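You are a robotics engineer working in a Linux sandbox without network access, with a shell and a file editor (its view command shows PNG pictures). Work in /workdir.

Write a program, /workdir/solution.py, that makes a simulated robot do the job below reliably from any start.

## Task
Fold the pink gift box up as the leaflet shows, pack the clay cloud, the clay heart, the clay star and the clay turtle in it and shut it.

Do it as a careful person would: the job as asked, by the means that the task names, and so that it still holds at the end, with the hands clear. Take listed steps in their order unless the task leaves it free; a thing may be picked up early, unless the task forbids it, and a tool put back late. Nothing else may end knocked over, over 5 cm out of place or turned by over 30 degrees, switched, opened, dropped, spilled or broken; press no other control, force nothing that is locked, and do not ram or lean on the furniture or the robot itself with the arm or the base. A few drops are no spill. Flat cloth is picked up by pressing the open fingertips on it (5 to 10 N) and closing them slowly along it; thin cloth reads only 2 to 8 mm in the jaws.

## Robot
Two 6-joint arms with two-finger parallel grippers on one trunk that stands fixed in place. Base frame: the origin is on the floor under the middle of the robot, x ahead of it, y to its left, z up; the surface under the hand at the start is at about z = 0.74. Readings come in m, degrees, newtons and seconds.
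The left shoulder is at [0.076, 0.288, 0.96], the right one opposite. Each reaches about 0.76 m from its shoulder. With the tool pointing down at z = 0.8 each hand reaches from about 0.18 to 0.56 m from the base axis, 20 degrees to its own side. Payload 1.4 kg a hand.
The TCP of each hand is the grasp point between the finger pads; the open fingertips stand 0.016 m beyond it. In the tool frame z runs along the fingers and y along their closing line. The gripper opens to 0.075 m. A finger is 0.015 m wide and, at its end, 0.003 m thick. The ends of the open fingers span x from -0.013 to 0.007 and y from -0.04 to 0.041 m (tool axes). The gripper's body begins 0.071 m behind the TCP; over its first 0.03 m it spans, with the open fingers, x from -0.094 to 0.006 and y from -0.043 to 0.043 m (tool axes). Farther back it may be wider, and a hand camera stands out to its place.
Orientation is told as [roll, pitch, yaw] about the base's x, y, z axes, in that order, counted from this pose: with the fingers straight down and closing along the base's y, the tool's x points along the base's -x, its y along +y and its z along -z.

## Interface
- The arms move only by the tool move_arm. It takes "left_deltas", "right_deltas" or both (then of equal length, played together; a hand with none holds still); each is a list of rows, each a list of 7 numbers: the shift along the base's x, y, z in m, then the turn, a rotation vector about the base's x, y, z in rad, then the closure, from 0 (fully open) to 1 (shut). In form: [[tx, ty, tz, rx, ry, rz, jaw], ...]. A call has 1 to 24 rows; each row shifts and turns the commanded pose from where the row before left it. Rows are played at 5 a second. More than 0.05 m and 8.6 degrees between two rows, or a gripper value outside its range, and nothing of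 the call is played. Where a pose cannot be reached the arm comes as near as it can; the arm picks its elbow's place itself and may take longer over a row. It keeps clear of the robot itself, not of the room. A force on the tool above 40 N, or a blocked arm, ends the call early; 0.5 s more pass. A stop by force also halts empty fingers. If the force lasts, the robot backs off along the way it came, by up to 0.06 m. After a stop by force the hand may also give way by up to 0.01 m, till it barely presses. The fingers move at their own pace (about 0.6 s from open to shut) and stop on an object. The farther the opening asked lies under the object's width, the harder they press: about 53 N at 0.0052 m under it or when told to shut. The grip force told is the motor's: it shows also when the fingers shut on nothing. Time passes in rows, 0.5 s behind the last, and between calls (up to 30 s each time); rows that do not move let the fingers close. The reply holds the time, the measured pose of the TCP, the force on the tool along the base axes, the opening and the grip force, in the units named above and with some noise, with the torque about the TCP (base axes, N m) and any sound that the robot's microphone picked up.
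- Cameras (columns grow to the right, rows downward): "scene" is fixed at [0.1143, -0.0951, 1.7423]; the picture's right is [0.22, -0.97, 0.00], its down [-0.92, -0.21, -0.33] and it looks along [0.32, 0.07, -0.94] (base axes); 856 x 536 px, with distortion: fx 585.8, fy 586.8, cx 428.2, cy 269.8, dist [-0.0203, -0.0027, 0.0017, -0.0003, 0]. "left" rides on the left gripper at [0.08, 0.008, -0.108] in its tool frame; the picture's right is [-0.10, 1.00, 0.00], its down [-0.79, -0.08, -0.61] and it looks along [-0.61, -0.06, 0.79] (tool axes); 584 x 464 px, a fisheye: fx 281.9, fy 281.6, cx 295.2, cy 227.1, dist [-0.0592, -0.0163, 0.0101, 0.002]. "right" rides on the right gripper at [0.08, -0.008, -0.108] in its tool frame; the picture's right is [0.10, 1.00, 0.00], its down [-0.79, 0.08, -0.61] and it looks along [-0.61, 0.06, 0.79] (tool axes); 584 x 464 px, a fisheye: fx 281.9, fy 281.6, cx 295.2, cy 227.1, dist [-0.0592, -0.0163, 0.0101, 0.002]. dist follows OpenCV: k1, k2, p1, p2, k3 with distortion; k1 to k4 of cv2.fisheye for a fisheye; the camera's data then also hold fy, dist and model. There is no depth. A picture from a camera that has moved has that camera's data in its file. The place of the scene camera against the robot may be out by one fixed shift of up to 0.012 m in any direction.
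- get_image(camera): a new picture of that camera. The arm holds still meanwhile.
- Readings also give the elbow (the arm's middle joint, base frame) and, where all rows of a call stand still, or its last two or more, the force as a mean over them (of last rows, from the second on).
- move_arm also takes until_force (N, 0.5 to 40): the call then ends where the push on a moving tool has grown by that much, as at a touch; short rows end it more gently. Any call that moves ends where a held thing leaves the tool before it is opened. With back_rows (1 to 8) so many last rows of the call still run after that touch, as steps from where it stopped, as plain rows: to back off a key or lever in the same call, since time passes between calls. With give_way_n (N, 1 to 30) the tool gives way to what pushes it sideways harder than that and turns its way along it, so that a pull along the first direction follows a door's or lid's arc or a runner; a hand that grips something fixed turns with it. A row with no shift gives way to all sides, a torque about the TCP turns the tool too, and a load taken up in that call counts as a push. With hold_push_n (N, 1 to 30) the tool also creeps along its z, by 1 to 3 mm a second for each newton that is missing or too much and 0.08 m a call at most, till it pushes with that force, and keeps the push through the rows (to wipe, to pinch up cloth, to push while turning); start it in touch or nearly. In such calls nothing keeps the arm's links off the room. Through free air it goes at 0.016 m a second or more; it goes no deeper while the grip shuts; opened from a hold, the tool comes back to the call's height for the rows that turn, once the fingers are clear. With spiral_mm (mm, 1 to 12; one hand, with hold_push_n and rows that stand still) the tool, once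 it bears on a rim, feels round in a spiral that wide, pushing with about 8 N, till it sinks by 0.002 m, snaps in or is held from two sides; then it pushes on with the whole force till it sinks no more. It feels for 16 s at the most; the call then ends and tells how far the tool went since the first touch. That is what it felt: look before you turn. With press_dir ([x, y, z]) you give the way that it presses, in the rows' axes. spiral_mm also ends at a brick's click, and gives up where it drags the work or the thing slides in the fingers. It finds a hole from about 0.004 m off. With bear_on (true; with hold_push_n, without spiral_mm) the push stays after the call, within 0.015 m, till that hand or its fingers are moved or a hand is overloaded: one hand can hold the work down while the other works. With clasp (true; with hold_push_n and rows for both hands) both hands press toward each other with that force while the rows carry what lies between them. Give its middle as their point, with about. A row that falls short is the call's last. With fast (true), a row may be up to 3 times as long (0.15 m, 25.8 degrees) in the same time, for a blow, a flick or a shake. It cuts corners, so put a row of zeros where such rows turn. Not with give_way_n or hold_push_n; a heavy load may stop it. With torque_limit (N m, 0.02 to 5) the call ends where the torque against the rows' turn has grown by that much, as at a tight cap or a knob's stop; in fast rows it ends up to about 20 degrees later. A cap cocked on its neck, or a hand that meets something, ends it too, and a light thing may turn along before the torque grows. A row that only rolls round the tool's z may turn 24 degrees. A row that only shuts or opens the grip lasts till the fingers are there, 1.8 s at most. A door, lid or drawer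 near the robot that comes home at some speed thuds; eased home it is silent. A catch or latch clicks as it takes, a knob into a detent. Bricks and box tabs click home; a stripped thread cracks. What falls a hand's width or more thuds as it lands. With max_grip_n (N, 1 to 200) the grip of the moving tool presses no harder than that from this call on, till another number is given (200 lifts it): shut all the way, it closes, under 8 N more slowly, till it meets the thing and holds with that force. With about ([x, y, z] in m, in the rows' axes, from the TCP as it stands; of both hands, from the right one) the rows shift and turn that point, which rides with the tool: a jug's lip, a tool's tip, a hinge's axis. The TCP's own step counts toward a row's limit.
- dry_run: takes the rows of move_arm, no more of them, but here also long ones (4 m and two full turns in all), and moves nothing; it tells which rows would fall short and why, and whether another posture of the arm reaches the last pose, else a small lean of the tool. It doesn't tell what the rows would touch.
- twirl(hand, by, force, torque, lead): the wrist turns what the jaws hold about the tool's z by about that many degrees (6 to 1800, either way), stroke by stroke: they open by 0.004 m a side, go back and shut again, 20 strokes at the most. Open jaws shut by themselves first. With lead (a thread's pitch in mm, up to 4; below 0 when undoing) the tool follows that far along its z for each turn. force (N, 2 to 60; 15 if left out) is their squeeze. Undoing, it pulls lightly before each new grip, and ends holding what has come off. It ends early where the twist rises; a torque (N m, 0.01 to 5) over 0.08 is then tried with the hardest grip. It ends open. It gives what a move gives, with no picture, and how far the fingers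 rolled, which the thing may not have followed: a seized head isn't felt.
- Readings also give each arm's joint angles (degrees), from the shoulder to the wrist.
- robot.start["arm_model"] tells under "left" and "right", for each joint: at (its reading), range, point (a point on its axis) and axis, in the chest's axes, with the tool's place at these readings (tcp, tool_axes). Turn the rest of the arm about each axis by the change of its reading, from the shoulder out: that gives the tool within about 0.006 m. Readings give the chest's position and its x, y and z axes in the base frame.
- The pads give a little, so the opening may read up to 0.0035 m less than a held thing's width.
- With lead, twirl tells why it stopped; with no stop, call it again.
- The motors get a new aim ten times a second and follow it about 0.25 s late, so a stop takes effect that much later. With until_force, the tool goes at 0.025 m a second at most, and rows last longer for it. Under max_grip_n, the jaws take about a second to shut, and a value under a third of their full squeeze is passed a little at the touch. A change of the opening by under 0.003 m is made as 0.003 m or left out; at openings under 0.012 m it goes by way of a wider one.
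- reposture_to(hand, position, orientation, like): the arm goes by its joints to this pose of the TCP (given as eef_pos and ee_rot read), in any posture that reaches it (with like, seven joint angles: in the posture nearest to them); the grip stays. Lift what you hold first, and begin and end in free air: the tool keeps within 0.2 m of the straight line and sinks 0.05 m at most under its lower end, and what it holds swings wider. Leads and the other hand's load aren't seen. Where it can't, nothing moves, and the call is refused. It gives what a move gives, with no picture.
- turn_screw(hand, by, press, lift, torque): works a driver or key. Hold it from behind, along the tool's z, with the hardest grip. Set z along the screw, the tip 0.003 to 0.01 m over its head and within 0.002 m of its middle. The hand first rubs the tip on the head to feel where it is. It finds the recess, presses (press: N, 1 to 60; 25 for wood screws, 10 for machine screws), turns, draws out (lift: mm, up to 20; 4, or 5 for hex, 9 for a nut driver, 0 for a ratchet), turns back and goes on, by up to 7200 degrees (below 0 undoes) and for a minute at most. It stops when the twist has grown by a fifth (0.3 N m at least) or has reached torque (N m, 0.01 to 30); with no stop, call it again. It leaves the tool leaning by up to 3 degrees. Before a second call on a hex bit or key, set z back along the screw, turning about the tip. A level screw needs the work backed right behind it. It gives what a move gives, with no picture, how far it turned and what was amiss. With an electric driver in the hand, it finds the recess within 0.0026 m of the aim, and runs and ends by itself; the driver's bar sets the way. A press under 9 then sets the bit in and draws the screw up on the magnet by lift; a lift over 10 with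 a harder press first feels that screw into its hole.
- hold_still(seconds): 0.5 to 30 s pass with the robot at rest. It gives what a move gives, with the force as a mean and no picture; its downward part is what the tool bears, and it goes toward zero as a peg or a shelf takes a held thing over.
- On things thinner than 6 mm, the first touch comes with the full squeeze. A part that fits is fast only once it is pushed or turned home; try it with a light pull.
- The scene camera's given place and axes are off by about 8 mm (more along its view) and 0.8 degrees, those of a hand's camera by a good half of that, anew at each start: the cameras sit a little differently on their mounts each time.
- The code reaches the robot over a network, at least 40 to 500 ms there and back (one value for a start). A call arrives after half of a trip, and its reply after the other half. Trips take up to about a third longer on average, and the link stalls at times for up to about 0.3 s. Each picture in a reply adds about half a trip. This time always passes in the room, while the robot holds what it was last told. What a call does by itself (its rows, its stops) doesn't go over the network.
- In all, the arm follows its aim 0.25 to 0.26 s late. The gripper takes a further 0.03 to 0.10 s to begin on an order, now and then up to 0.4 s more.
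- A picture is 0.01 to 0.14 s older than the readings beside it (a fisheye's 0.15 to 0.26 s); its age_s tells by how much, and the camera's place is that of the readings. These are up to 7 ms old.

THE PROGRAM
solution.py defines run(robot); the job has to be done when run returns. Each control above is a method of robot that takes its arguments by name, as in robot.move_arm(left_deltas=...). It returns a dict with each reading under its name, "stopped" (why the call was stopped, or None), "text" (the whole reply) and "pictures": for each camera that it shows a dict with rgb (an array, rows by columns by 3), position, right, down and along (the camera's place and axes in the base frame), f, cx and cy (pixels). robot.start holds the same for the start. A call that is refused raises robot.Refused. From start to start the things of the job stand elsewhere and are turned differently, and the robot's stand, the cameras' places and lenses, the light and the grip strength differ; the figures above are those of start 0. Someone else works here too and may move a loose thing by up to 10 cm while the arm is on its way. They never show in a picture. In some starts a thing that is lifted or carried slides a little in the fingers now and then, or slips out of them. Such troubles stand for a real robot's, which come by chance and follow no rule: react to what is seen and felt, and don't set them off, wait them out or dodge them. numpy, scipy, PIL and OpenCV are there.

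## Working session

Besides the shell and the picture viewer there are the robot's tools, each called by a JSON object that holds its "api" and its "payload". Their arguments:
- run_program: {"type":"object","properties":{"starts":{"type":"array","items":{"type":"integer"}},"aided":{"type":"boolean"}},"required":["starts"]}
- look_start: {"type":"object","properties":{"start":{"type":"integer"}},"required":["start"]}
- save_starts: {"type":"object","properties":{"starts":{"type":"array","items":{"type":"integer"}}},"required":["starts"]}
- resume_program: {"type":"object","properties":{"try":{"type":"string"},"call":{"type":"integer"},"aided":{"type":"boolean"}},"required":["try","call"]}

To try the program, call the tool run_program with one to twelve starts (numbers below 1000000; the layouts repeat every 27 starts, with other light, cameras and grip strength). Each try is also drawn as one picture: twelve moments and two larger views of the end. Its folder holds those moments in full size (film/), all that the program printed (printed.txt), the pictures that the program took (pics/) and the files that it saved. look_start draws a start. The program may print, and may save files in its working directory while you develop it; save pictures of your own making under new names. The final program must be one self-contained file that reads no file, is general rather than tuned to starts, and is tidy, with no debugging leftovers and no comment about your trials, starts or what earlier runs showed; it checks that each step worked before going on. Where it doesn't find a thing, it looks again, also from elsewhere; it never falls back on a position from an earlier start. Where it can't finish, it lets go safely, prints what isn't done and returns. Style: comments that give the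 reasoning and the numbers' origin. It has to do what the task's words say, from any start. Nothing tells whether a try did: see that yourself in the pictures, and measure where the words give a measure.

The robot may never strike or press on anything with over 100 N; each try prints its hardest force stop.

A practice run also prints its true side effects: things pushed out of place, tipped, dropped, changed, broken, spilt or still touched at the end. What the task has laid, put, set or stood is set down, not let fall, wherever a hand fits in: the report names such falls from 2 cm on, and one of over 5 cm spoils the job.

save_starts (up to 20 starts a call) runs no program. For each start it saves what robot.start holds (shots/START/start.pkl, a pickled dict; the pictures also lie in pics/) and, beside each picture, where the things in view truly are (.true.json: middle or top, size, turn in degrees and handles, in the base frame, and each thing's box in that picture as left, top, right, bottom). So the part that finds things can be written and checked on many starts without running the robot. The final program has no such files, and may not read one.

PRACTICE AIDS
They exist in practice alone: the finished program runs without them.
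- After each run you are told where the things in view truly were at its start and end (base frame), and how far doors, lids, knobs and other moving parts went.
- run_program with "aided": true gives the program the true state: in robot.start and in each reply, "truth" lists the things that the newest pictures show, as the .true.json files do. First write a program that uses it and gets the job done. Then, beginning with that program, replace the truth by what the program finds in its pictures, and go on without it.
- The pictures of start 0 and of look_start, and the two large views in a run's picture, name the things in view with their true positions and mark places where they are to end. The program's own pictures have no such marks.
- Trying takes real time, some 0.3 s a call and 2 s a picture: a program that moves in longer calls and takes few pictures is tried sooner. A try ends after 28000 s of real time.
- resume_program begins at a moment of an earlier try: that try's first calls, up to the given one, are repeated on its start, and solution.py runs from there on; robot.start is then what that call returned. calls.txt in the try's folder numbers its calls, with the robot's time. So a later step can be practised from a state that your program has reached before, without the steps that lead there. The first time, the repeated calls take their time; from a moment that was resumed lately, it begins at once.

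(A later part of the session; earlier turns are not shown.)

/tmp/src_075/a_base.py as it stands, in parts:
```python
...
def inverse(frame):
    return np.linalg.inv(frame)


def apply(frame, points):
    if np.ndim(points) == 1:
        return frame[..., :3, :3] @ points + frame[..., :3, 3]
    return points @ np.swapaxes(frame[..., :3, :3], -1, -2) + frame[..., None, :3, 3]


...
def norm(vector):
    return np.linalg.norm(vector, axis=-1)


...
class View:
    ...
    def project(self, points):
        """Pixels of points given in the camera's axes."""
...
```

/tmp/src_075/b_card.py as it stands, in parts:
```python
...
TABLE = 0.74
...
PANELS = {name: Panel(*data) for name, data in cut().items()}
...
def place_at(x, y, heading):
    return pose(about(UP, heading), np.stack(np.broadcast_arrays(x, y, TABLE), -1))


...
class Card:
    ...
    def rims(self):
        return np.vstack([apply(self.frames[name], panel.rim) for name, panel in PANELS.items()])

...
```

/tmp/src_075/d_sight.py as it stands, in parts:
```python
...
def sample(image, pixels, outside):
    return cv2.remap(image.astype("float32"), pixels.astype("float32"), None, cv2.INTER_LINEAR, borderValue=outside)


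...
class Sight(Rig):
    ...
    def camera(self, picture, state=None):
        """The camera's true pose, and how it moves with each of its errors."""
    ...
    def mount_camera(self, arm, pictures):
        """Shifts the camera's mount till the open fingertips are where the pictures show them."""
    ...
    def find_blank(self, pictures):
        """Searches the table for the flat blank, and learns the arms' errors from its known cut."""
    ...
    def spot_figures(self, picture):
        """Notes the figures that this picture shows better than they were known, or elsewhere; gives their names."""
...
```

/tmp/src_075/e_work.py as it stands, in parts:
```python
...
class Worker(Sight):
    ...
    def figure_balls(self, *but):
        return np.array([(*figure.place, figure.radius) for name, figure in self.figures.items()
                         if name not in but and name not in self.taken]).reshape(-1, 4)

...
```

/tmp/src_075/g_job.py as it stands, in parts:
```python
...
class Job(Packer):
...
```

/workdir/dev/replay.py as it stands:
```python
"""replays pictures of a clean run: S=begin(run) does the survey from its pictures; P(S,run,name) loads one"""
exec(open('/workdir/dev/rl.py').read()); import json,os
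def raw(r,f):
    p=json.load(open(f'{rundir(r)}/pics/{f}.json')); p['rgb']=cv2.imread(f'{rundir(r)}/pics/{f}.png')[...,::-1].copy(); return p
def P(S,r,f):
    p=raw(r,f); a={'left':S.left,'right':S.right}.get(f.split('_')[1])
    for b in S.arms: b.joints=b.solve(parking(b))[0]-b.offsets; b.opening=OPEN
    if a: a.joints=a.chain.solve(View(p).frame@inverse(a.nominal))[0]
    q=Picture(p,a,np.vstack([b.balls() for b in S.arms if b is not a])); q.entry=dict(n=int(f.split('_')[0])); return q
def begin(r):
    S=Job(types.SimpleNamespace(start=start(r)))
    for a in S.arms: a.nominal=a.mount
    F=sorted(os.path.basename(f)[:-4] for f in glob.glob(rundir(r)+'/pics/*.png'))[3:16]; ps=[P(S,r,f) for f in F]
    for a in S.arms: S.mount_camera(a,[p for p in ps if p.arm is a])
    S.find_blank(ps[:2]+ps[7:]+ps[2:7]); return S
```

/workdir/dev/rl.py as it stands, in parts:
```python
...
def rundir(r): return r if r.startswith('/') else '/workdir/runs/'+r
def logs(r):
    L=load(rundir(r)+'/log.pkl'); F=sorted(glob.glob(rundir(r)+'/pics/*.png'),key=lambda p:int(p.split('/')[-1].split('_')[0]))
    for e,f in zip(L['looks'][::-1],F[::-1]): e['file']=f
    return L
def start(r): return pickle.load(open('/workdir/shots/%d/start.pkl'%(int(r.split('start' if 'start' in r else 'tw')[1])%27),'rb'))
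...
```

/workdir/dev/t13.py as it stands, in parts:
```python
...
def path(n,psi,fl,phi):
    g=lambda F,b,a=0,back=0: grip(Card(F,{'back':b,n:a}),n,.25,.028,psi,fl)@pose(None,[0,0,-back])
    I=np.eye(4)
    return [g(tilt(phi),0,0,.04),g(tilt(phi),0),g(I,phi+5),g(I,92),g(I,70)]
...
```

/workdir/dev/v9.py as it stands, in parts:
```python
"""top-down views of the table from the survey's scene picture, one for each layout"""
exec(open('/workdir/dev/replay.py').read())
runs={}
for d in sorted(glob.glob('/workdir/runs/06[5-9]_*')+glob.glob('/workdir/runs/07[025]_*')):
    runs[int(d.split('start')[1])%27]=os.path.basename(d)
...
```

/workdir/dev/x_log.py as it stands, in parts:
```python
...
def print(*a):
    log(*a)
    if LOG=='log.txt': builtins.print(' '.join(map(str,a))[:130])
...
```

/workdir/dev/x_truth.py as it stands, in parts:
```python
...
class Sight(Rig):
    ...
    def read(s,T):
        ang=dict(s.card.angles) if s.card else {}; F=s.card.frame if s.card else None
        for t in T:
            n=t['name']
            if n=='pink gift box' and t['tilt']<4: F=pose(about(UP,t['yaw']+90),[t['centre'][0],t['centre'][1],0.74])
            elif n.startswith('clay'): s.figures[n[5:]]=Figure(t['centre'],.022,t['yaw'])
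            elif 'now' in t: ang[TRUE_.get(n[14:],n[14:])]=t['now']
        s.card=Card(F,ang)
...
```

```bash
cd /workdir && cat > dev/v10.py <<'E'
"""the table's right edge from the survey pictures"""
exec(open('/workdir/dev/replay.py').read())
runs={}
for d in sorted(glob.glob('/workdir/runs/06[5-9]_*')+glob.glob('/workdir/runs/07[025]_*')):
    runs.setdefault(int(d.split('start')[1])%27,[]).append(os.path.basename(d))
def edge(self,pictures,known):
    ys=np.arange(known+0.03,-0.6,-0.004)
    grid=np.stack(np.broadcast_arrays(np.linspace(0.3,0.7,21)[:,None],ys,TABLE),-1)
    votes=0; each=[]
    for picture in pictures:
        local=apply(inverse(self.camera(picture)[0]),grid); pixels=picture.project(local)
        plain=(sample(picture.unknown|picture.pink,pixels,1)<0.1)&(local[...,2]>0.25*norm(local))
        light=np.where(plain,np.log(sample(picture.bright,pixels,0)+4),np.nan)
        v=np.nan_to_num(np.clip(light[:,:-3]-light[:,3:],-0.2,0.2)).sum(0); votes=votes+v; each.append((round(ys[v.argmax()+1],3),round(v.max(),1)))
    k=votes.argmax(); other=np.where(np.abs(np.arange(len(votes))-k)>5,votes,0).max()
    return ys[k+1],votes[k],other,each
out={}
for k in map(int,sys.argv[1:]):
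  for r in runs[k][-2:]:
    S=Job(types.SimpleNamespace(start=start(r)))
    for a in S.arms: a.nominal=a.mount
    F=sorted(os.path.basename(f)[:-4] for f in glob.glob(rundir(r)+'/pics/*.png'))[3:16]; ps=[P(S,r,f) for f in F]
    for a in S.arms: S.mount_camera(a,[p for p in ps if p.arm is a])
    try: S.find_blank(ps[:2]+ps[7:]+ps[2:7])
    except Trouble as t: print(k,r,t); continue
    for p in ps: S.spot_figures(p)
    known=min(*S.figure_balls()[:,1]-0.005,*S.card.rims()[:,1]-0.025)
    y,v,o,each=edge(S,ps,known); print(k,r,'known %.3f edge %.3f votes %.1f next %.1f'%(known,y,v,o),[e for e in each if e[1]>1.0],flush=True)
E
(python3 dev/v10.py 0 1 2 3 4 5 6 7 8 9 10 11 12 13 > /tmp/e1.txt 2>&1 &) ; python3 dev/v10.py 14 15 16 17 18 19 20 21 22 23 24 25 26 > /tmp/e2.txt 2>&1; sleep 25; cat /tmp/e1.txt /tmp/e2.txt | sed 's/np.float[0-9]*//g' | cut -c1-75
```

```text
0 068_start81 known -0.357 edge -0.403 votes 18.0 next 10.3 [((-0.407), (1.
0 072_start108 known -0.358 edge -0.416 votes 16.1 next 7.5 [((-0.408), (1.
1 068_start82 known -0.289 edge -0.343 votes 21.5 next 1.0 [((-0.343), (3.9
1 072_start109 known -0.289 edge -0.343 votes 20.3 next 1.9 [((-0.343), (3.
2 068_start83 known -0.282 edge -0.364 votes 30.9 next 5.0 [((-0.364), (3.8
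2 072_start110 known -0.282 edge -0.364 votes 28.9 next 5.4 [((-0.368), (3.
3 070_start111 known -0.417 edge -0.463 votes 17.9 next 2.2 [((-0.463), (2.
3 070_start84 known -0.418 edge -0.460 votes 17.7 next 3.2 [((-0.46), (2.7)
4 070_start85 known -0.131 edge -0.245 votes 35.9 next 1.4 [((-0.245), (4.2
4 075_start112 known -0.135 edge -0.241 votes 34.4 next 2.0 [((-0.245), (4.
5 069_start86 known -0.220 edge -0.254 votes 30.0 next 3.1 [((-0.27), (3.2)
5 072_start113 known -0.219 edge -0.257 votes 27.7 next 1.2 [((-0.253), (3.
6 068_start87 known -0.342 edge -0.456 votes 13.5 next 8.5 [((-0.452), (2.7
6 072_start114 known -0.341 edge -0.459 votes 12.8 next 9.9 [((-0.455), (2.
7 068_start88 known -0.322 edge -0.356 votes 21.5 next 3.7 [((-0.364), (3.2
7 072_start115 known -0.321 edge -0.359 votes 23.2 next 4.3 [((-0.363), (3.
8 068_start89 known -0.214 edge -0.304 votes 34.8 next 1.4 [((-0.304), (3.6
8 072_start116 known -0.220 edge -0.302 votes 30.9 next 1.3 [((-0.302), (4.
9 069_start90 known -0.234 edge -0.336 votes 20.9 next 3.5 [((-0.336), (3.2
9 075_start117 known -0.234 edge -0.336 votes 27.3 next 3.6 [((-0.332), (1.
10 068_start91 known -0.307 edge -0.345 votes 24.9 next 6.8 [((-0.349), (2.
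10 072_start118 known -0.307 edge -0.345 votes 24.8 next 6.5 [((-0.349), (3
11 070_start92 known -0.277 edge -0.359 votes 22.3 next 1.4 [((-0.367), (1.
11 075_start119 known -0.278 edge -0.360 votes 22.1 next 1.7 [((-0.364), (3
12 068_start93 known -0.316 edge -0.394 votes 14.4 next 10.1 [((-0.43), (4.
12 072_start120 known -0.319 edge -0.417 votes 13.4 next 12.0 [((-0.397), (
13 070_start94 known -0.276 edge -0.338 votes 14.6 next 3.0 [((-0.342), (3.
13 075_start121 known -0.277 edge -0.339 votes 18.7 next 4.0 [((-0.339), (1
14 068_start95 known -0.286 edge -0.368 votes 20.5 next 10.4 [((-0.384), (3
14 075_start122 known -0.290 edge -0.376 votes 17.5 next 6.1 [((-0.384), (2
15 069_start96 known -0.243 edge -0.297 votes 22.0 next 2.3 [((-0.301), (3.
15 070_start96 known -0.243 edge -0.297 votes 23.9 next 2.3 [((-0.301), (3.
16 070_start97 known -0.271 edge -0.353 votes 19.2 next 7.3 [((-0.361), (2.
16 075_start124 known -0.271 edge -0.357 votes 24.0 next 3.0 [((-0.357), (2
17 070_start98 known -0.314 edge -0.444 votes 24.7 next 3.7 [((-0.444), (3.
17 075_start125 known -0.313 edge -0.447 votes 18.1 next 2.2 [((-0.447), (1
18 069_start99 known -0.315 edge -0.405 votes 26.2 next 4.5 [((-0.405), (3.
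18 075_start126 known -0.315 edge -0.405 votes 23.7 next 4.2 [((-0.405), (3
19 070_start100 known -0.169 edge -0.291 votes 33.7 next 5.8 [((-0.291), (3
19 075_start127 known -0.169 edge -0.291 votes 33.5 next 5.8 [((-0.291), (3
20 070_start101 known -0.233 edge -0.303 votes 32.8 next 1.5 [((-0.299), (3
20 075_start128 known -0.231 edge -0.301 votes 32.1 next 1.2 [((-0.305), (3
21 070_start102 known -0.340 edge -0.438 votes 13.6 next 10.6 [((-0.438), (
21 075_start129 known -0.339 edge -0.433 votes 13.3 next 11.8 [((-0.437), (
22 072_start103 known -0.336 edge -0.398 votes 30.7 next 6.4 [((-0.398), (2
22 075_start130 known -0.335 edge -0.401 votes 28.9 next 6.2 [((-0.401), (4
23 067_start77 known -0.273 edge -0.347 votes 23.1 next 1.6 [((-0.351), (3.
23 072_start104 known -0.273 edge -0.347 votes 24.7 next 3.1 [((-0.351), (3
24 066_start51 known -0.353 edge -0.387 votes 11.7 next 10.1 [((-0.403), (2
24 069_start105 known -0.355 edge -0.393 votes 16.9 next 11.1 [((-0.393), (
25 069_start106 known -0.297 edge -0.339 votes 23.1 next 2.2 [((-0.343), (3
25 070_start106 known -0.297 edge -0.339 votes 24.7 next 2.2 [((-0.343), (3
26 067_start80 known -0.389 edge -0.439 votes 15.1 next 10.9 [((-0.443), (4
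26 072_start107 known -0.389 edge -0.443 votes 15.4 next 8.3 [((-0.439), (1
```

```bash
cd /workdir && cat > dev/v11.py <<'E'
"""overhang of the card in logged runs"""
exec(open('/workdir/dev/rl.py').read()); import os
EDGE={0:-.41,1:-.343,2:-.364,3:-.46,4:-.243,5:-.255,6:-.457,7:-.357,8:-.303,9:-.336,10:-.345,11:-.36,12:-.40,13:-.338,14:-.372,15:-.297,16:-.355,17:-.445,18:-.405,19:-.291,20:-.302,21:-.435,22:-.40,23:-.347,24:-.39,25:-.339,26:-.44}
for d in sorted(glob.glob('/workdir/runs/06[5679]_*')+glob.glob('/workdir/runs/070_*')):
    r=os.path.basename(d); k=int(r.split('start')[1])%27
    try: L=logs(r)
    except Exception as e: continue
    rows=[]
    for e in L['looks']:
        t=e['truth']
        if 'place' not in t: continue
        f=place_at(*t['place']); ang={n:t.get(n,t.get('angles',{}).get(n,np.nan)) for n in ('back','lid','front')}
        pts=apply(f,np.array([[0,0,0],[0.13,0,0],[0.21,0,0]])); cor=apply(f,PANELS['floor'].rim)
        rows.append((cor[:,1].min()-EDGE[k],*(pts[:,1]-EDGE[k]),*t['place'],ang['back'],ang['lid'],e['n']))
    rows=np.array(rows)
    if not len(rows): continue
    i=rows[:,2].argmin(); j=rows[:,0].argmin()
    print(r,k,'floor corner %.3f (n %d)'%(rows[j,0],rows[j,-1]),'| back end %.3f lid mid %.3f'%tuple(rows[i,2:4]),'at',rows[i,4:7],'back/lid',rows[i,7:9],'n',int(rows[i,-1]),'minx %.3f'%rows[:,4].min())
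E
python3 - <<'E'
exec(open('/workdir/dev/rl.py').read())
L=logs('070_start85'); print(L['looks'][30]['truth'])
E
python3 dev/v11.py
```

```text
{'angles': {'right front ear': 0.4, 'right side': -1.2, 'rim': 0.0, 'inner': 0.0, 'front': 0.1, 'right back ear': -15.8, 'left front ear': -0.4, 'back': 0.1, 'left side': 0.0}, 'figs': {'cloud': array([0.35, 0.31, 0.75]), 'heart': array([0.33, 0.42, 0.75]), 'star': array([0.26, 0.28, 0.75]), 'turtle': array([0.26, 0.35, 0.75])}, 'place': array([  0.41,  -0.17, -10.  ]), 'tilt': 0, 'yaws': {'cloud': (-136.0, 0), 'heart': (-89.0, 0), 'star': (-88.0, 0), 'turtle': (8.0, 0)}}
065_start10 10 floor corner 0.113 (n 188) | back end 0.134 lid mid 0.077 at [  0.36  -0.12 -46.  ] back/lid [ 2.3 -1.5] n 215 minx 0.362
065_start12 12 floor corner 0.174 (n 3) | back end 0.196 lid mid 0.140 at [  0.36  -0.11 -45.  ] back/lid [4.2 nan] n 203 minx 0.356
065_start14 14 floor corner 0.076 (n 474) | back end 0.069 lid mid -0.001 at [   0.44   -0.19 -118.  ] back/lid [9.5 nan] n 474 minx 0.259
065_start15 15 floor corner 0.120 (n 309) | back end 0.162 lid mid 0.122 at [  0.35  -0.07 -30.  ] back/lid [ 5.6 -2. ] n 309 minx 0.350
065_start17 17 floor corner 0.179 (n 594) | back end 0.226 lid mid 0.184 at [   0.49   -0.15 -148.  ] back/lid [ nan -0.4] n 539 minx 0.312
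065_start18 18 floor corner 0.178 (n 451) | back end 0.222 lid mid 0.172 at [  0.36  -0.1  -39.  ] back/lid [2.3 nan] n 258 minx 0.358
065_start21 21 floor corner 0.208 (n 532) | back end 0.191 lid mid 0.112 at [  0.37  -0.11 -85.  ] back/lid [ 1.  -0.9] n 551 minx 0.344
065_start24 24 floor corner 0.131 (n 383) | back end 0.143 lid mid 0.082 at [   0.43   -0.15 -130.  ] back/lid [ 4.8 -0.9] n 383 minx 0.345
065_start25 25 floor corner 0.097 (n 294) | back end 0.081 lid mid 0.004 at [  0.42  -0.13 -74.  ] back/lid [-0. nan] n 327 minx 0.325
065_start6 6 floor corner 0.179 (n 583) | back end 0.237 lid mid 0.197 at [   0.51   -0.15 -150.  ] back/lid [nan 3.7] n 552 minx 0.346
065_start7 7 floor corner 0.097 (n 233) | back end 0.123 lid mid 0.062 at [   0.44   -0.13 -130.  ] back/lid [ 6.1 -1. ] n 308 minx 0.319
065_start8 8 floor corner 0.040 (n 348) | back end 0.043 lid mid -0.026 at [  0.47  -0.15 -59.  ] back/lid [3.9 nan] n 337 minx 0.374
066_start27 0 floor corner 0.194 (n 644) | back end 0.231 lid mid 0.186 at [   0.48   -0.1  -145.  ] back/lid [34.2  nan] n 615 minx 0.350
066_start28 1 floor corner 0.094 (n 274) | back end 0.091 lid mid 0.011 at [  0.47  -0.12 -88.  ] back/lid [26. nan] n 590 minx 0.316
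066_start29 2 floor corner 0.160 (n 493) | back end 0.157 lid mid 0.080 at [  0.4   -0.08 -73.  ] back/lid [ 0. nan] n 517 minx 0.333
066_start31 4 floor corner -0.061 (n 549) | back end -0.088 lid mid -0.165 at [   0.49   -0.2  -105.  ] back/lid [-3. nan] n 549 minx 0.248
066_start33 6 floor corner 0.190 (n 796) | back end 0.260 lid mid 0.243 at [  0.41  -0.17 -12.  ] back/lid [3.8 nan] n 217 minx 0.345
066_start34 7 floor corner 0.244 (n 3) | back end 0.276 lid mid 0.228 at [  0.34  -0.   -37.  ] back/lid [-0. nan] n 3 minx 0.335
066_start37 10 floor corner 0.129 (n 174) | back end 0.194 lid mid 0.149 at [  0.39  -0.08 -35.  ] back/lid [ 3.1 -1.2] n 188 minx 0.390
066_start41 14 floor corner 0.023 (n 650) | back end 0.107 lid mid 0.038 at [  0.45  -0.15 -59.  ] back/lid [ 1.4 -1.6] n 736 minx 0.249
066_start42 15 floor corner 0.022 (n 709) | back end 0.005 lid mid -0.070 at [   0.38   -0.17 -111.  ] back/lid [ nan -1.3] n 709 minx 0.355
066_start48 21 floor corner 0.179 (n 274) | back end 0.178 lid mid 0.098 at [  0.48  -0.13 -88.  ] back/lid [25.7  nan] n 566 minx 0.353
066_start51 24 floor corner 0.105 (n 427) | back end 0.090 lid mid 0.011 at [  0.41  -0.17 -86.  ] back/lid [2.3 nan] n 390 minx 0.319
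066_start52 25 floor corner 0.065 (n 327) | back end 0.081 lid mid 0.003 at [  0.48  -0.13 -76.  ] back/lid [nan -0.] n 509 minx 0.330
067_start57 3 floor corner 0.309 (n 3) | back end 0.275 lid mid 0.196 at [   0.42   -0.06 -100.  ] back/lid [-0.  0.] n 3 minx 0.416
067_start58 4 floor corner -0.024 (n 304) | back end -0.004 lid mid -0.083 at [  0.52  -0.12 -99.  ] back/lid [ 0. nan] n 428 minx 0.296
067_start59 5 floor corner 0.024 (n 265) | back end 0.081 lid mid 0.009 at [  0.45  -0.06 -65.  ] back/lid [nan nan] n 440 minx 0.362
067_start63 9 floor corner 0.080 (n 409) | back end 0.127 lid mid 0.064 at [  0.37  -0.11 -52.  ] back/lid [39.5  nan] n 744 minx 0.338
067_start65 11 floor corner 0.096 (n 295) | back end 0.105 lid mid 0.031 at [  0.38  -0.13 -68.  ] back/lid [-0. nan] n 430 minx 0.319
067_start67 13 floor corner 0.065 (n 261) | back end 0.098 lid mid 0.018 at [  0.41  -0.11 -87.  ] back/lid [4.6 nan] n 438 minx 0.365
067_start70 16 floor corner 0.153 (n 337) | back end 0.149 lid mid 0.073 at [  0.4   -0.08 -71.  ] back/lid [4.8 nan] n 418 minx 0.313
067_start73 19 floor corner 0.065 (n 401) | back end 0.065 lid mid -0.008 at [  0.43  -0.11 -66.  ] back/lid [ 0. nan] n 420 minx 0.348
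067_start74 20 floor corner 0.063 (n 273) | back end 0.075 lid mid 0.013 at [  0.4   -0.13 -51.  ] back/lid [nan -1.] n 641 minx 0.374
067_start76 22 floor corner 0.182 (n 542) | back end 0.218 lid mid 0.174 at [   0.49   -0.11 -146.  ] back/lid [33.5  nan] n 542 minx 0.385
067_start77 23 floor corner 0.127 (n 694) | back end 0.137 lid mid 0.075 at [  0.39  -0.11 -51.  ] back/lid [32.3  nan] n 694 minx 0.339
067_start80 26 floor corner 0.165 (n 375) | back end 0.200 lid mid 0.153 at [   0.43   -0.16 -144.  ] back/lid [ 0. nan] n 337 minx 0.333
069_start102 21 floor corner 0.144 (n 424) | back end 0.210 lid mid 0.142 at [  0.44  -0.12 -58.  ] back/lid [ 6.  -1.6] n 604 minx 0.308
069_start105 24 floor corner 0.085 (n 305) | back end 0.122 lid mid 0.044 at [  0.45  -0.14 -77.  ] back/lid [nan nan] n 483 minx 0.350
069_start106 25 floor corner 0.050 (n 349) | back end 0.081 lid mid 0.002 at [  0.41  -0.13 -83.  ] back/lid [-0.2  0.1] n 461 minx 0.332
069_start111 3 floor corner 0.307 (n 112) | back end 0.274 lid mid 0.195 at [   0.42   -0.06 -100.  ] back/lid [-0. -0.] n 50 minx 0.414
069_start123 15 floor corner -0.032 (n 466) | back end 0.138 lid mid 0.063 at [  0.42  -0.04 -69.  ] back/lid [4.4 nan] n 231 minx 0.373
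069_start84 3 floor corner 0.285 (n 199) | back end 0.243 lid mid 0.164 at [  0.45  -0.09 -95.  ] back/lid [ 0. nan] n 199 minx 0.385
069_start85 4 floor corner -0.043 (n 595) | back end -0.057 lid mid -0.135 at [   0.39   -0.17 -101.  ] back/lid [ nan -0.9] n 703 minx 0.296
069_start86 5 floor corner 0.028 (n 242) | back end 0.026 lid mid -0.050 at [  0.46  -0.1  -72.  ] back/lid [nan nan] n 416 minx 0.369
069_start90 9 floor corner 0.174 (n 247) | back end 0.224 lid mid 0.192 at [  0.38  -0.06 -24.  ] back/lid [ 3. nan] n 247 minx 0.362
069_start96 15 floor corner 0.106 (n 443) | back end 0.099 lid mid 0.023 at [  0.38  -0.07 -71.  ] back/lid [ 6.3 -1.3] n 545 minx 0.345
069_start98 17 floor corner 0.184 (n 228) | back end 0.236 lid mid 0.171 at [   0.38   -0.1  -126.  ] back/lid [ 0. -0.] n 312 minx 0.310
069_start99 18 floor corner 0.190 (n 207) | back end 0.197 lid mid 0.125 at [  0.44  -0.09 -64.  ] back/lid [2.3 nan] n 385 minx 0.357
070_start100 19 floor corner 0.086 (n 457) | back end 0.066 lid mid -0.010 at [  0.46  -0.1  -72.  ] back/lid [4.4 nan] n 378 minx 0.321
070_start101 20 floor corner 0.075 (n 284) | back end 0.112 lid mid 0.039 at [  0.47  -0.07 -66.  ] back/lid [ nan -1.4] n 463 minx 0.327
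070_start102 21 floor corner 0.193 (n 222) | back end 0.225 lid mid 0.169 at [   0.47   -0.12 -135.  ] back/lid [ nan -0.4] n 492 minx 0.356
070_start106 25 floor corner 0.176 (n 3) | back end 0.230 lid mid 0.182 at [   0.47   -0.03 -143.  ] back/lid [nan nan] n 495 minx 0.336
070_start111 3 floor corner 0.173 (n 636) | back end 0.227 lid mid 0.158 at [  0.35  -0.12 -60.  ] back/lid [3.9 nan] n 478 minx 0.316
070_start84 3 floor corner 0.161 (n 606) | back end 0.238 lid mid 0.172 at [  0.37  -0.11 -56.  ] back/lid [5.5 nan] n 467 minx 0.334
070_start85 4 floor corner -0.067 (n 362) | back end -0.074 lid mid -0.144 at [  0.3  -0.2 -62. ] back/lid [4.7 nan] n 362 minx 0.301
070_start92 11 floor corner 0.057 (n 646) | back end 0.057 lid mid -0.011 at [   0.44   -0.19 -122.  ] back/lid [nan nan] n 646 minx 0.322
070_start94 13 floor corner 0.078 (n 408) | back end 0.057 lid mid -0.019 at [  0.3   -0.16 -71.  ] back/lid [4.9 nan] n 408 minx 0.304
070_start96 15 floor corner 0.042 (n 390) | back end 0.112 lid mid 0.049 at [  0.41  -0.08 -52.  ] back/lid [ 6.8 -1.7] n 345 minx 0.316
070_start97 16 floor corner 0.195 (n 396) | back end 0.202 lid mid 0.131 at [  0.46  -0.04 -63.  ] back/lid [nan nan] n 519 minx 0.358
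070_start98 17 floor corner 0.137 (n 495) | back end 0.226 lid mid 0.213 at [  0.39  -0.2  -10.  ] back/lid [3.6 nan] n 204 minx 0.313
```

```bash
cd /workdir && sed -n '1,400p' src/f_steps.py
```

```text
# ---------------------------------------------------------------------------
# The leaflet's steps
# ---------------------------------------------------------------------------
PROP = 58  # degrees by which the flat blank is tilted at first
PROPPED = 20  # a side that rests at this angle props the blank up far enough
SCOOPED = 15  # and at this one it lets a finger get under it
SQUEEZE = 10.5  # N against its cut edge meanwhile
BACK = kept(90 - 22)  # where the back wall rests; led by the lid's far end, it lags by 22 degrees
DWELL = 7  # s; a crease takes about this long to keep what it can of a fold


def ray(degrees):
    """In crease axes: the way that a panel points at this angle."""
    sin, cos = sincos(degrees)
    return np.array([cos, 0, sin])


class Stance:
    """Poses of a hand whose jaws open across a crease of the floor, in the card's axes."""

    def __init__(self, name, facing, lean, along=0.0):
        self.name, self.axes = name, PANELS[name].axes
        self.facing, self.lean, self.along = facing, lean, along

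    def aim(self, place, rise, finger=0.0, force=(0, 0, 0), opening=None):
        """Puts a fingertip at a place in the crease's axes; the hand rises from it at this angle.

        finger: -1 for the outer finger, 1 for the inner one, 0 for the middle between them.
        """
        sin, cos = sincos(self.lean)
        z = self.facing * LEFT * sin - ray(rise) * cos
        x = -self.facing * LEFT * cos - ray(rise) * sin
        y = np.cross(z, x)
        # A leaning finger touches with its corner on the camera's side.
        point = TIP + [0.006 * (self.lean > 0), finger * (opening or 0) / 2 * (y @ ray(rise + 90)), 0]
        tool = pose(np.column_stack([x, y, z]), place + self.along * LEFT) @ shift(-point)
        return Aim(tool, force, point, opening).within(self.axes)

    def at_edge(self, angle, force=(0, 0, 0), off=(0, 0, 0)):
        """The outer finger against a side's cut edge, with the blank tilted about the opposite side's crease."""
        place = 0.2045 * ray(angle) - 0.153 * AHEAD - CARD / 2 * ray(angle + 90)
        return self.aim(place + off, 80 + 0.3 * angle, -1, force, 0.025)

    def lifting(self, angle, squeeze):
        """Friction on the edge holds half of the squeeze; the far crease yields to 1.5 N there."""
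        return self.at_edge(angle, np.interp(angle, [0, 13], [-3, 1.5]) * ray(angle + 90) - squeeze * ray(angle))


def propped(shape, name, angle):
    """The blank tilted up about a side's crease, while that side stays on the table."""
    return shape.bent({name: angle}).at(hinge(PANELS[name].crease, PANELS[name].axis, -angle))


WIDE, NARROW = 0.065, 0.016  # the opening before and after a back ear is brought over the back


def treading(way, opening, height=0.0, newtons=0.0):
    """The hand that is to pinch a back ear, with its inner fingertip on the back wall below that grip."""
    tool = way.tools[2]
    inward = -np.sign(tool[1, 1] * PANELS[way.name].crease[1]) * LEFT
    corner = TIP + (0.006 if tool[2, 0] < 0 else -0.009) * AHEAD  # the lower one
    spot = apply(tool, corner + NARROW / 2 * inward) * [1, 1, 0] + (CARD + height) * UP
    point = corner + opening / 2 * inward
    return Aim(shift(spot - apply(tool, point)) @ tool, -newtons * UP, point, opening)


# Rolling the front over, step by step: the front's angle, that of rim and inner wall together, how far out on the
# inner wall the inner fingertip is (mm), how the hand rises from it, and the opening (mm; 0 puts the outer finger
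# against the front). The front comes up till it meets the ears. Rim and inner wall have equally strong creases 7 mm
# apart; the rim's is to yield first, so the finger keeps near it and then slides down the inner wall, pulling at it.
CURL = [(32, 0, 20, 58, 22), (50, 0, 20, 63, 34), (65, 0, 22, 68, 40), (78, 4, 26, 70, 40), (88, 12, 30, 70, 44),
        (89, 32, 30, 68, 58), (89, 52, 28, 66, 68), (89, 70, 22, 64, 68), (88, 86, 19, 62, 64), (87, 102, 21, 62, 52),
        (87, 118, 25, 64, 0), (87, 134, 30, 70, 0)]


def curl_steps(front, turned):
    """A wall that was rolled over before has sprung back to a hook, which the open jaws take from above."""
    if turned < 60:
        return CURL
    # The front stays upright only if the tabs stand on the floor.
    if front > 78:
        return CURL[-1:]
    out = np.interp(turned, [70, 105], [28, 45])
    return [(front, turned, out, 62, 70), ((front + 90) / 2, turned + 10, 0.8 * out, 62, 66),
            *(step for step in CURL if step[1] > min(turned + 10, 100))]


def curl(stance, front, turned, out, rise, opening):
    place = (0.051 * ray(front) + 0.007 * ray(front + min(0.85 * turned, 90)) + out / 1000 * ray(front + turned)
             - CARD / 2 * ray(front + turned + 90) + 0.003 * max(0, 1 - turned / 90) * AHEAD)
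    touching = (CARD / 2 - place @ ray(front - 90)) / sincos(rise + 90 - front)[0]
    return stance.aim(place, rise, 1, opening=opening / 1000 or touching)


def lid_at(shape, swing):
    """As the lid is pushed, the back wall goes first, till it meets the ears."""
    lid = max(shape.angles["lid"], swing - 88)
    return shape.bent({"back": swing - lid, "lid": lid})


# The lid is shut with the jaws as a fork over the bend between lid and flap. One fingertip bears on the lid, and the
# other finger's pad lies flat on the flap, which is thus bent by just 180 degrees less the hand's slant to the lid.
SLANT = 68
INSIDE = 169  # at this swing the flap is 14 mm inside the box, and the finger on it is just over the rim
ALONE = 116  # from this swing of back and lid together, the table's friction can hold the box


def fork(stance, shape, swing, opening, out=0.042, slant=SLANT):
    """The fingertip on the lid is so far from the bend. Early on, the finger's pad carries the lid's end."""
    rise = max(swing, ALONE) - slant
    lid = inverse(stance.axes) @ lid_at(shape, swing).axes("lid")
    out -= max(0, rise - swing) / 4000  # while the flap points at the hand's body
    place = apply(lid, np.array([0.1535, 0, -CARD / 2])) - out * ray(max(swing, rise))
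    # Either crease takes 0.26 N m at most, 0.12 m from the fork. A push along the lid turns that force downward.
    force = np.interp(swing - shape.angles["back"] - shape.angles["lid"], [0, 55, 68], [0, 1.5, 2.2])
    push = np.interp(swing, [ALONE, 140, 180], [4, 1.8, 0]) * (opening < OPEN)
    return stance.aim(place, rise, -1, force * lid[:3, 2] - push * lid[:3, 0], opening)


class Folder(Worker):
    def plan_first_side(self, name, held, slides):
        shape, ways = self.shape(), []
        # The crease lags 9 degrees behind the finger, and the blank's weight takes 6 of those that it keeps.
        keeps = shape.angles[held] if shape.angles[held] >= PROPPED else kept(PROP - 9)
        first = 2 * (shape.angles[held] >= PROPPED)  # a side that has kept a fold props the blank without a lift
        high, low = propped(shape, held, PROP), propped(shape, held, min(keeps - 6, 17))
        shapes = [shape, high, low, low, shape.bent({name: 55, held: keeps})]
        for arm, facing, lean, slant, twist in itertools.product(
                self.arms, (1, -1), (0, 15), (14, 26, 38), (0, 12, 24)):
            stance, grip = Stance(name, facing, lean), pinch(name, 0, 0.026, -facing * slant, -facing)
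            loads = [stance.lifting(angle, SQUEEZE) for angle in (0, PROP)]
            taking = low.bent({name: max(twist, shape.angles[name])}).frames[name] @ grip
            taking = shift(apply(low.frames[name] @ grip, TIP) - apply(taking, TIP)) @ taking
            tools = [loads[0].tool, loads[1].tool, backed(taking, HOVER), taking, shapes[-1].frames[name] @ grip]
            ways.append(Way(arm, tools[first:], shapes[first:], [0.025, 0.025, 0.06, 0.06, 0.003][first:], NAMES,
                            twist / 200, name=name, held=held, stance=stance, loads=loads[first:] + [Aim(taking)]))
        spot = PANELS[held].crease[:2] + 0.014 * PANELS[held].outward[:2]
        # The steps that follow need the lid to point away from the robot, so a blank that lies crosswise is turned now.
        return self.choose(ways, self.presses([spot], [propped(shape, held, 0), high, low][first:], 14), slides,
                           heading=np.interp(self.fickle, [0.3, 0.4], [60, 180]))

    def first_side(self):
        """Nothing stands up yet to be gripped, and no finger gets under the flat card.

        So one hand holds a side down, and the other lifts the whole blank by the opposite cut edge, till that side's
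        crease keeps it propped up. Then it pinches the raised side in the air.
        """
        pairs = [pair for pair in (SIDES, SIDES[::-1]) if self.card.angles[pair[0]] < self.card.angles[pair[1]] + 6]
        slides = self.any_slides()
        plan = self.best_of(lambda pair: self.plan_first_side(*pair, slides), pairs)
        self.bring(plan)
        way, helper = plan.way, plan.helper
        arm, low, flat = way.arm, way.shapes[-2], self.card.angles[way.held] < PROPPED
        self.park(*self.arms)
        if flat:
            self.hover(arm, way.stance.at_edge(0, off=(0.02, 0, 0.025)).tool, 0.025)
        self.press(helper)
        # If the finger slips, the edge has mostly kept a little height, and the next lift gets under it.
        if flat and not any(self.prop_up(way, helper.arm) for _ in range(3)):
            raise Trouble("the blank slips off the finger")
        self.believe(self.card.bent({way.held: way.shapes[-1].angles[way.held]}))
        self.travel(arm, self.card.frame @ way.tools[-3], OPEN, card=low.at(self.card.frame @ low.frame))
        self.move({arm: self.on_card(way.tools[-2])})
        self.clamp(arm)
        self.lift_off(helper.arm)
        self.move({arm: self.on_card(Aim(way.tools[-1], -2 * UP))})
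        self.fold_side(arm, way.name, 55)

    def prop_up(self, way, helper):
        """One lift by the cut edge; tells whether the finger has kept it to the top."""
        def edge(*where, **more):
            return self.on_card(way.stance.at_edge(*where, **more))

        arm, hold, rest = way.arm, helper.aim, way.shapes[2].angles[way.held]
        lifts = [self.on_card(way.stance.lifting(angle, SQUEEZE)) for angle in np.linspace(0, PROP, 9)]
        self.move({arm: edge(0, off=(0.016, 0, 0.015))})
        # The fingertip has to meet the edge at its very foot, so it stays pressed on the table till it is there.
        self.move({arm: [edge(0, (0, 0, -down), (0.008, 0, 0)) for down in (0, 6)]}, step=0.005)
        bracing = hold.pushing(hold.force - 0.3 * lifts[0].force * [1, 1, 0])
        self.move({arm: edge(0, (-SQUEEZE, 0, -6)), helper: bracing}, step=0.004, rest=1)
        for part, angle in ((lifts[:4], 3 / 8 * PROP), (lifts[4:], PROP)):
            self.move({arm: part}, step=0.006)
            if norm(apply(arm.tool, arm.point) - apply(arm.aim.tool, arm.point)) > 0.03:
                self.move({arm: [edge(angle, off=(0, 0, 0.015)), edge(angle, off=(0.03, 0, 0.015))], helper: hold})
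                return False
        self.wait(DWELL)
        self.move({arm: [edge(PROP - 14, -4 * ray(PROP - 14)), edge(rest + 8), edge(rest + 8, off=(0.02, 0, 0.012))],
                   helper: hold})
        return True

    def fold_side(self, arm, name, now):
        """Folds a pinched side far over, so that it rests upright; the table bears the floor."""
        self.believe(self.card.bent({name: now}))
        grip = inverse(self.card.frames[name]) @ arm.aim.tool
        self.holder = Way(arm, np.eye(4), [self.shape()], wall=name, grip=grip)
        self.park(self.other(arm))
        top, deepest, rest = 141, 152, 90
        shapes = [self.shape().bent({name: angle}) for angle in (now, rest, 115, top)]
        # The hand's body can go no lower than to the top angle, but a side that leans out lifts its ears into the
        # rim's way. So the jaws open a little, and the upper fingertip presses on till the edge is on the lower one.
        axes = PANELS[name].axes
        out = apply(inverse(axes) @ grip, TIP + np.outer([-0.009, 0.006], AHEAD))[:, 0].min()
        opening = CARD + (0.051 - out) * sincos(deepest - top)[0]
        lower = out * (ray(deepest) - ray(top)) + (opening - CARD) / 2 * ray(top + 90)
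        tools = [shape.frames[name] @ grip for shape in shapes]
        push = axes[:3, :3] @ (24 * ray(deepest + 104))
        pressing = Aim(shift(axes[:3, :3] @ lower) @ tools[-1], push, opening=opening)
        # Where there is no room for the whole push, a part of it will do.
        ways = [Way(arm, tools, shapes, 0.003, NAMES, cost, wall=name, grip=grip, loads=loads, give=0.17)
                for loads, cost in (([pressing], 0), ([], 0.7))]
        self.bring(self.choose(ways, slides=self.slides(ways[:1])))

        def aims(first, last, down):
            return [Aim(self.card.bent({name: angle}).frames[name] @ grip, -down * UP, opening=0)
                    for angle in np.linspace(first, last, 9)[1:]]

        self.move({arm: aims(now, top, 3)})
        # An arm that yields too far to the push is stopped as blocked; then it pushes less.
        for share in (1, 0.6, 0.3):
            with contextlib.suppress(Trouble):
                self.loosely(arm, self.on_card(pressing.pushing(share * push)), step=0.003, rest=2)
                break
        self.wait(DWELL)
        back = aims(top, rest, 1)
        self.loosely(arm, back[0], step=0.004, rest=2)
        self.move({arm: back[1:] + aims(rest, rest, 0)[:1]}, step=0.016)
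        self.check_grip(arm)
        # On the way its ears have borne on the flat front and back, and stand a little outward now.
        ears = {ear: -10 for ear in FOLDS if PANELS[ear].parent == name and self.card.angles[ear] < 30}
        self.believe(self.card.bent({name: rest} | ears), 0.008)

    def pinch_ways(self, name, grips, paths, costs=None, twisted=False):
        """Each grip on a panel with each path of shapes. If twisted, the hand comes turned as for the second shape."""
        ways = []
        for shapes, cost in zip(paths, costs or [0] * len(paths)):
            frames = np.array([shape.frames[name] for shape in shapes])
            result = {fold: angle for fold, angle in shapes[-1].angles.items() if angle != self.card.angles[fold]}
            for grip in grips:
                tools = frames @ grip
                if twisted:
                    tools[0] = shift(apply(tools[0], TIP) - apply(tools[1], TIP)) @ tools[1]
                tools = [backed(tools[0], HOVER), *tools, backed(tools[-1], HOVER)]
                openings = [AROUND] * 2 + [0.003] * (len(shapes) - 1) + [0.03]
                ways += [Way(arm, tools, [shapes[0], *shapes, shapes[-1]], openings, [name], cost, name=name, grip=grip,
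                             twisted=twisted, lifted=None, ushered=False, result=result) for arm in self.arms]
        return ways

    def follow(self, way, shapes, **options):
        """Leads the pinched panel through these shapes; the holding hand keeps the floor on the table."""
        fine = [a.toward(b, share) for a, b in zip(shapes, shapes[1:]) for share in (0.25, 0.5, 0.75, 1)]
        self.move({way.arm: [self.on_card(shape.frames[way.name] @ way.grip) for shape in fine]} | self.holding(fine),
                  **options)
        self.check_grip(way.arm)

    def holding(self, shapes):
        """The path of the holding hand, if there is one."""
        holder = self.holder
        if not holder:
            return {}
        aims = [Aim(shape.frames[holder.wall] @ holder.actual, -3 * UP * (shape.frame[2, 2] > 0.999))
                for shape in shapes]
        return {holder.arm: [self.on_card(aim) for aim in aims]}

    def pinch_first(self, way):
        """Takes a panel between the fingers; gives the shapes that it is to go through from there."""
        arm, holder, shape = way.arm, self.holder, self.shape()
        if holder:
            self.move({holder.arm: holder.arm.aim.pushing(-3 * UP)})
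        self.hover(arm, way.tools[0], OPEN if way.lifted else way.openings[0])
        if holder:
            # The look may have shifted the card as believed; the holding hand is not to drag it after.
            holder.actual = inverse(self.card.frames[holder.wall]) @ holder.arm.aim.tool
        if way.lifted:
            # A panel that lies on the table is got at by tilting the card with the holding hand.
            self.move(self.holding([shape.toward(way.lifted, share) for share in (0.25, 0.5, 0.75, 1)]))
        if way.ushered:
            self.usher(way)
        else:
            self.move({arm: [self.on_card(tool) for tool in way.tools[:2]]})
            self.settle(arm, 0.003)
        self.clamp(arm, self.on_card(way.tools[1 + way.twisted]))
        return way.shapes[1 + way.twisted:-1]

    def usher(self, way):
        """The flat back has sprung up beside its ear, and from 5 degrees on its edge stops the ear.

        So the inner finger treads the back down, while the outer one brings the ear over it.
        """
        def tread(*details):
            return self.on_card(treading(way, *details))

        self.move({way.arm: [self.on_card(way.tools[0]), tread(WIDE, 0.02)]})
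        self.settle(way.arm, 0.003)
        self.loosely(way.arm, [tread(WIDE, 0.005), tread(WIDE, 0, 5)], step=0.006, rest=1)
        self.loosely(way.arm, [tread(opening, 0, 5) for opening in np.linspace(WIDE, NARROW, 4)[1:]], step=0.003)
        self.loosely(way.arm, self.on_card(way.tools[2]), step=0.006)

    def plan_crease(self, ways, walls, slides=None):
        shapes = ways[0].lifted and [ways[0].lifted, *ways[0].shapes[1:]]
        return self.choose(ways, self.wall_grips(walls, shapes), slides or self.any_slides())

    def crease(self, plan, strained=()):
        """Pinches a panel, leads it through its path, dwells at the last but one shape and lets it go at the last."""
        way = plan.way
        self.bring(plan)
        shapes = self.pinch_first(way)
        self.follow(way, shapes[:-1], step=0.016)
        if norm(apply(way.arm.tool, TIP) - apply(way.arm.aim.tool, TIP)) > 0.03:
            raise Trouble(f"the {way.name} does not come along")
        self.wait(DWELL)
        self.follow(way, shapes[-2:], step=0.022)
        self.open_and_leave(way.arm)
        self.believe(self.card.bent(way.result), 0.005, strained)
        self.look(way.arm)

    def scoop(self, name):
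        """This side has kept enough of a fold for a finger to get under it, just above the table."""
        shape, axes, ways = self.shape(), PANELS[name].axes, []
        edge = 0.051 * ray(shape.angles[name])
        for pitch in (35, 45, 55):
            depth = np.clip((edge[2] - 0.005) / sincos(pitch)[0], 0.014, 0.025)
            tips = edge - depth * ray(pitch) + (AROUND / 2 - 0.002) * ray(pitch + 90)
            grips = [pinch(name, 0, 0.051 - depth, slant, np.sign(slant)) for slant in (-38, -28, -18, 18, 28, 38)]
            path = [shape, shape.bent({name: pitch}), shape.bent({name: 55})]
            for way in self.pinch_ways(name, grips, [path], [10 * (0.025 - depth)], twisted=True):
                under = shift(apply(axes, tips) - apply(way.tools[1], TIP)) @ way.tools[1]
                way.tools = np.array([shift(0.025 * axes[:3, 0]) @ backed(under, 0.035), under, *way.tools[2:]])
                ways.append(way)
        plan = self.plan_crease(ways, [side for side in SIDES if self.card.angles[side] > 45])
        way = plan.way
        self.bring(plan)
        if not plan.helper:
            self.park(self.other(way.arm))
        self.follow(way, self.pinch_first(way))
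        self.move({way.arm: way.arm.aim.pushing(-3 * UP)})
        self.let_go()
        self.fold_side(way.arm, name, 55)

    def side(self, name):
        """Step 2. A side that already stands part way up is pinched like a wall."""
        shape = self.shape()
        if shape.angles[name] <= 35:
            return self.scoop(name)
        plan = self.choose(self.wall_grips([name], [shape, shape.bent({name: 135})]), slides=self.any_slides())
        self.bring(plan)
        self.take(plan.way)
        self.fold_side(plan.way.arm, name, shape.angles[name])

    def ears(self, names):
        """Step 3: folds whichever of these ears is the easiest to get at."""
        shape, slides = self.shape(), self.any_slides()

        def plan(name):
            # The back wall jams on ears that stand out; the front is rolled over them with more force.
            now, top = shape.angles[name], 152 if "back" in name else 142
            outer = np.sign(PANELS[name].axis[1] * -PANELS[name].crease[1])  # which way the ear's top edge lies
            grips = [pinch(name, 0, 0.04, outer * slant, outer * flip)
                     for slant, flip in ((90, 1), (102, 1), (114, 1), (78, 1), (66, 1), (62, -1), (50, -1))]
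            side, ushered = PANELS[name].parent, name in BACK_EARS and now < 12
            # The hand may come turned, which spares its wrist; to tread on the back it leans inward as well.
            starts = itertools.product((22, 34), (10, 5)) if ushered else [(now + twist, 0) for twist in (0, 15, 28)]
            paths, costs = [], []
            for first, lean in starts:
                paths.append([shape, shape.bent({name: first, side: 90 + lean} if lean else {name: first}),
                              *(shape.bent({name: angle}) for angle in (max(first, 60), 105, top, kept(top)))])
                costs.append((first - 22) / 200 + (10 - lean) / 30 if ushered else (first - now) / 200)
            ways = self.pinch_ways(name, grips, paths, costs, twisted=True)
            for way in ways if ushered else ():
                entry = treading(way, WIDE).tool
                way.tools, way.ushered = np.array([backed(entry, 0.075), entry, *way.tools[2:]]), True
                way.openings, way.touches = [WIDE, WIDE, *way.openings[2:]], [name, "back", "lid", "floor"]
            return self.plan_crease(ways, [wall for wall in SIDES if wall != side], slides)

        self.crease(self.best_of(plan, names))

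    def raise_front(self):
        """Step 4. The hand on a side lifts the blank's front end, so that the other can pinch the front by a corner."""
        shape = self.shape()
        shapes = [shape.bent({"front": angle}).at(hinge(np.array([0.33, 0, 0]), LEFT, pitch))
                  for angle, pitch in ((shape.angles["front"], 9), (30, 5), (55, 0), (78, 0), (kept(72), 0))]
        grips = [pinch("front", 0.054 * s, 0.032, slant * s, flip)
                 for s in (1, -1) for slant in (30, 38, 46, 54) for flip in (1, -1)]
        ways = self.pinch_ways("front", grips, [shapes])
        for way in ways:
            # The held side and the arm yield, so that the corner hangs some 0.035 m low; that takes 5 degrees more.
            way.touches, way.lifted = ["front", "rim", "inner"], shape.at(hinge(np.array([0.33, 0, 0]), LEFT, 9 + 5))
        self.crease(self.plan_crease(ways, SIDES))

    def front(self):
        """Step 5: rim and inner wall roll over the ears, and the tabs click."""
        shape, ways = self.shape(), []
        up = shape.bent({"front": 85})
        over = shape.bent({"front": 88, "rim": 90, "inner": 90})
        turned = shape.angles["rim"] + shape.angles["inner"]
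        steps = curl_steps(shape.angles["front"], turned)
        for arm, facing, lean, along in itertools.product(self.arms, (1, -1), (0, 14, 26), (-0.02, 0, 0.02)):
            stance = Stance("front", facing, lean, along)
            aims = [curl(stance, *steps[0]).within(shift(-0.04 * AHEAD if turned < 60 else 0.04 * UP)),
```

```bash
cd /workdir && ls runs/075_start129/pics | grep png | tr '\n' ' ' | cut -c560-; echo; ls runs/075_start129/film
```

```text
t.png 307_right.png 322_right.png 333_left.png 343_right.png 350_left.png 361_left.png 374_left.png 382_right.png 395_right.png 405_right.png 412_left.png 423_left.png 431_left.png 442_right.png 448_left.png 461_left.png 470_left.png 477_right.png 489_right.png 499_left.png 503_right.png 586_scene.png 589_left.png 593_right.png 598_left.png 602_right.png 629_scene.png 632_left.png 636_right.png 641_left.png 650_left.png 654_right.png 713_scene.png 716_left.png 720_right.png 725_left.png 735_left.png 739_right.png 767_scene.png 770_left.png 774_right.png 779_left.png 789_left.png 793_right.png 851_scene.png 854_left.png 858_right.png 863_left.png 872_left.png 876_right.png 903_scene.png 906_left.png 910_right.png 915_left.png 924_left.png 928_right.png 955_scene.png 958_left.png 962_right.png 

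00_0s.png
01_51s.png
02_119s.png
03_233s.png
04_361s.png
05_560s.png
06_774s.png
07_955s.png
08_1167s.png
09_1474s.png
10_1721s.png
11_1866s.png
```

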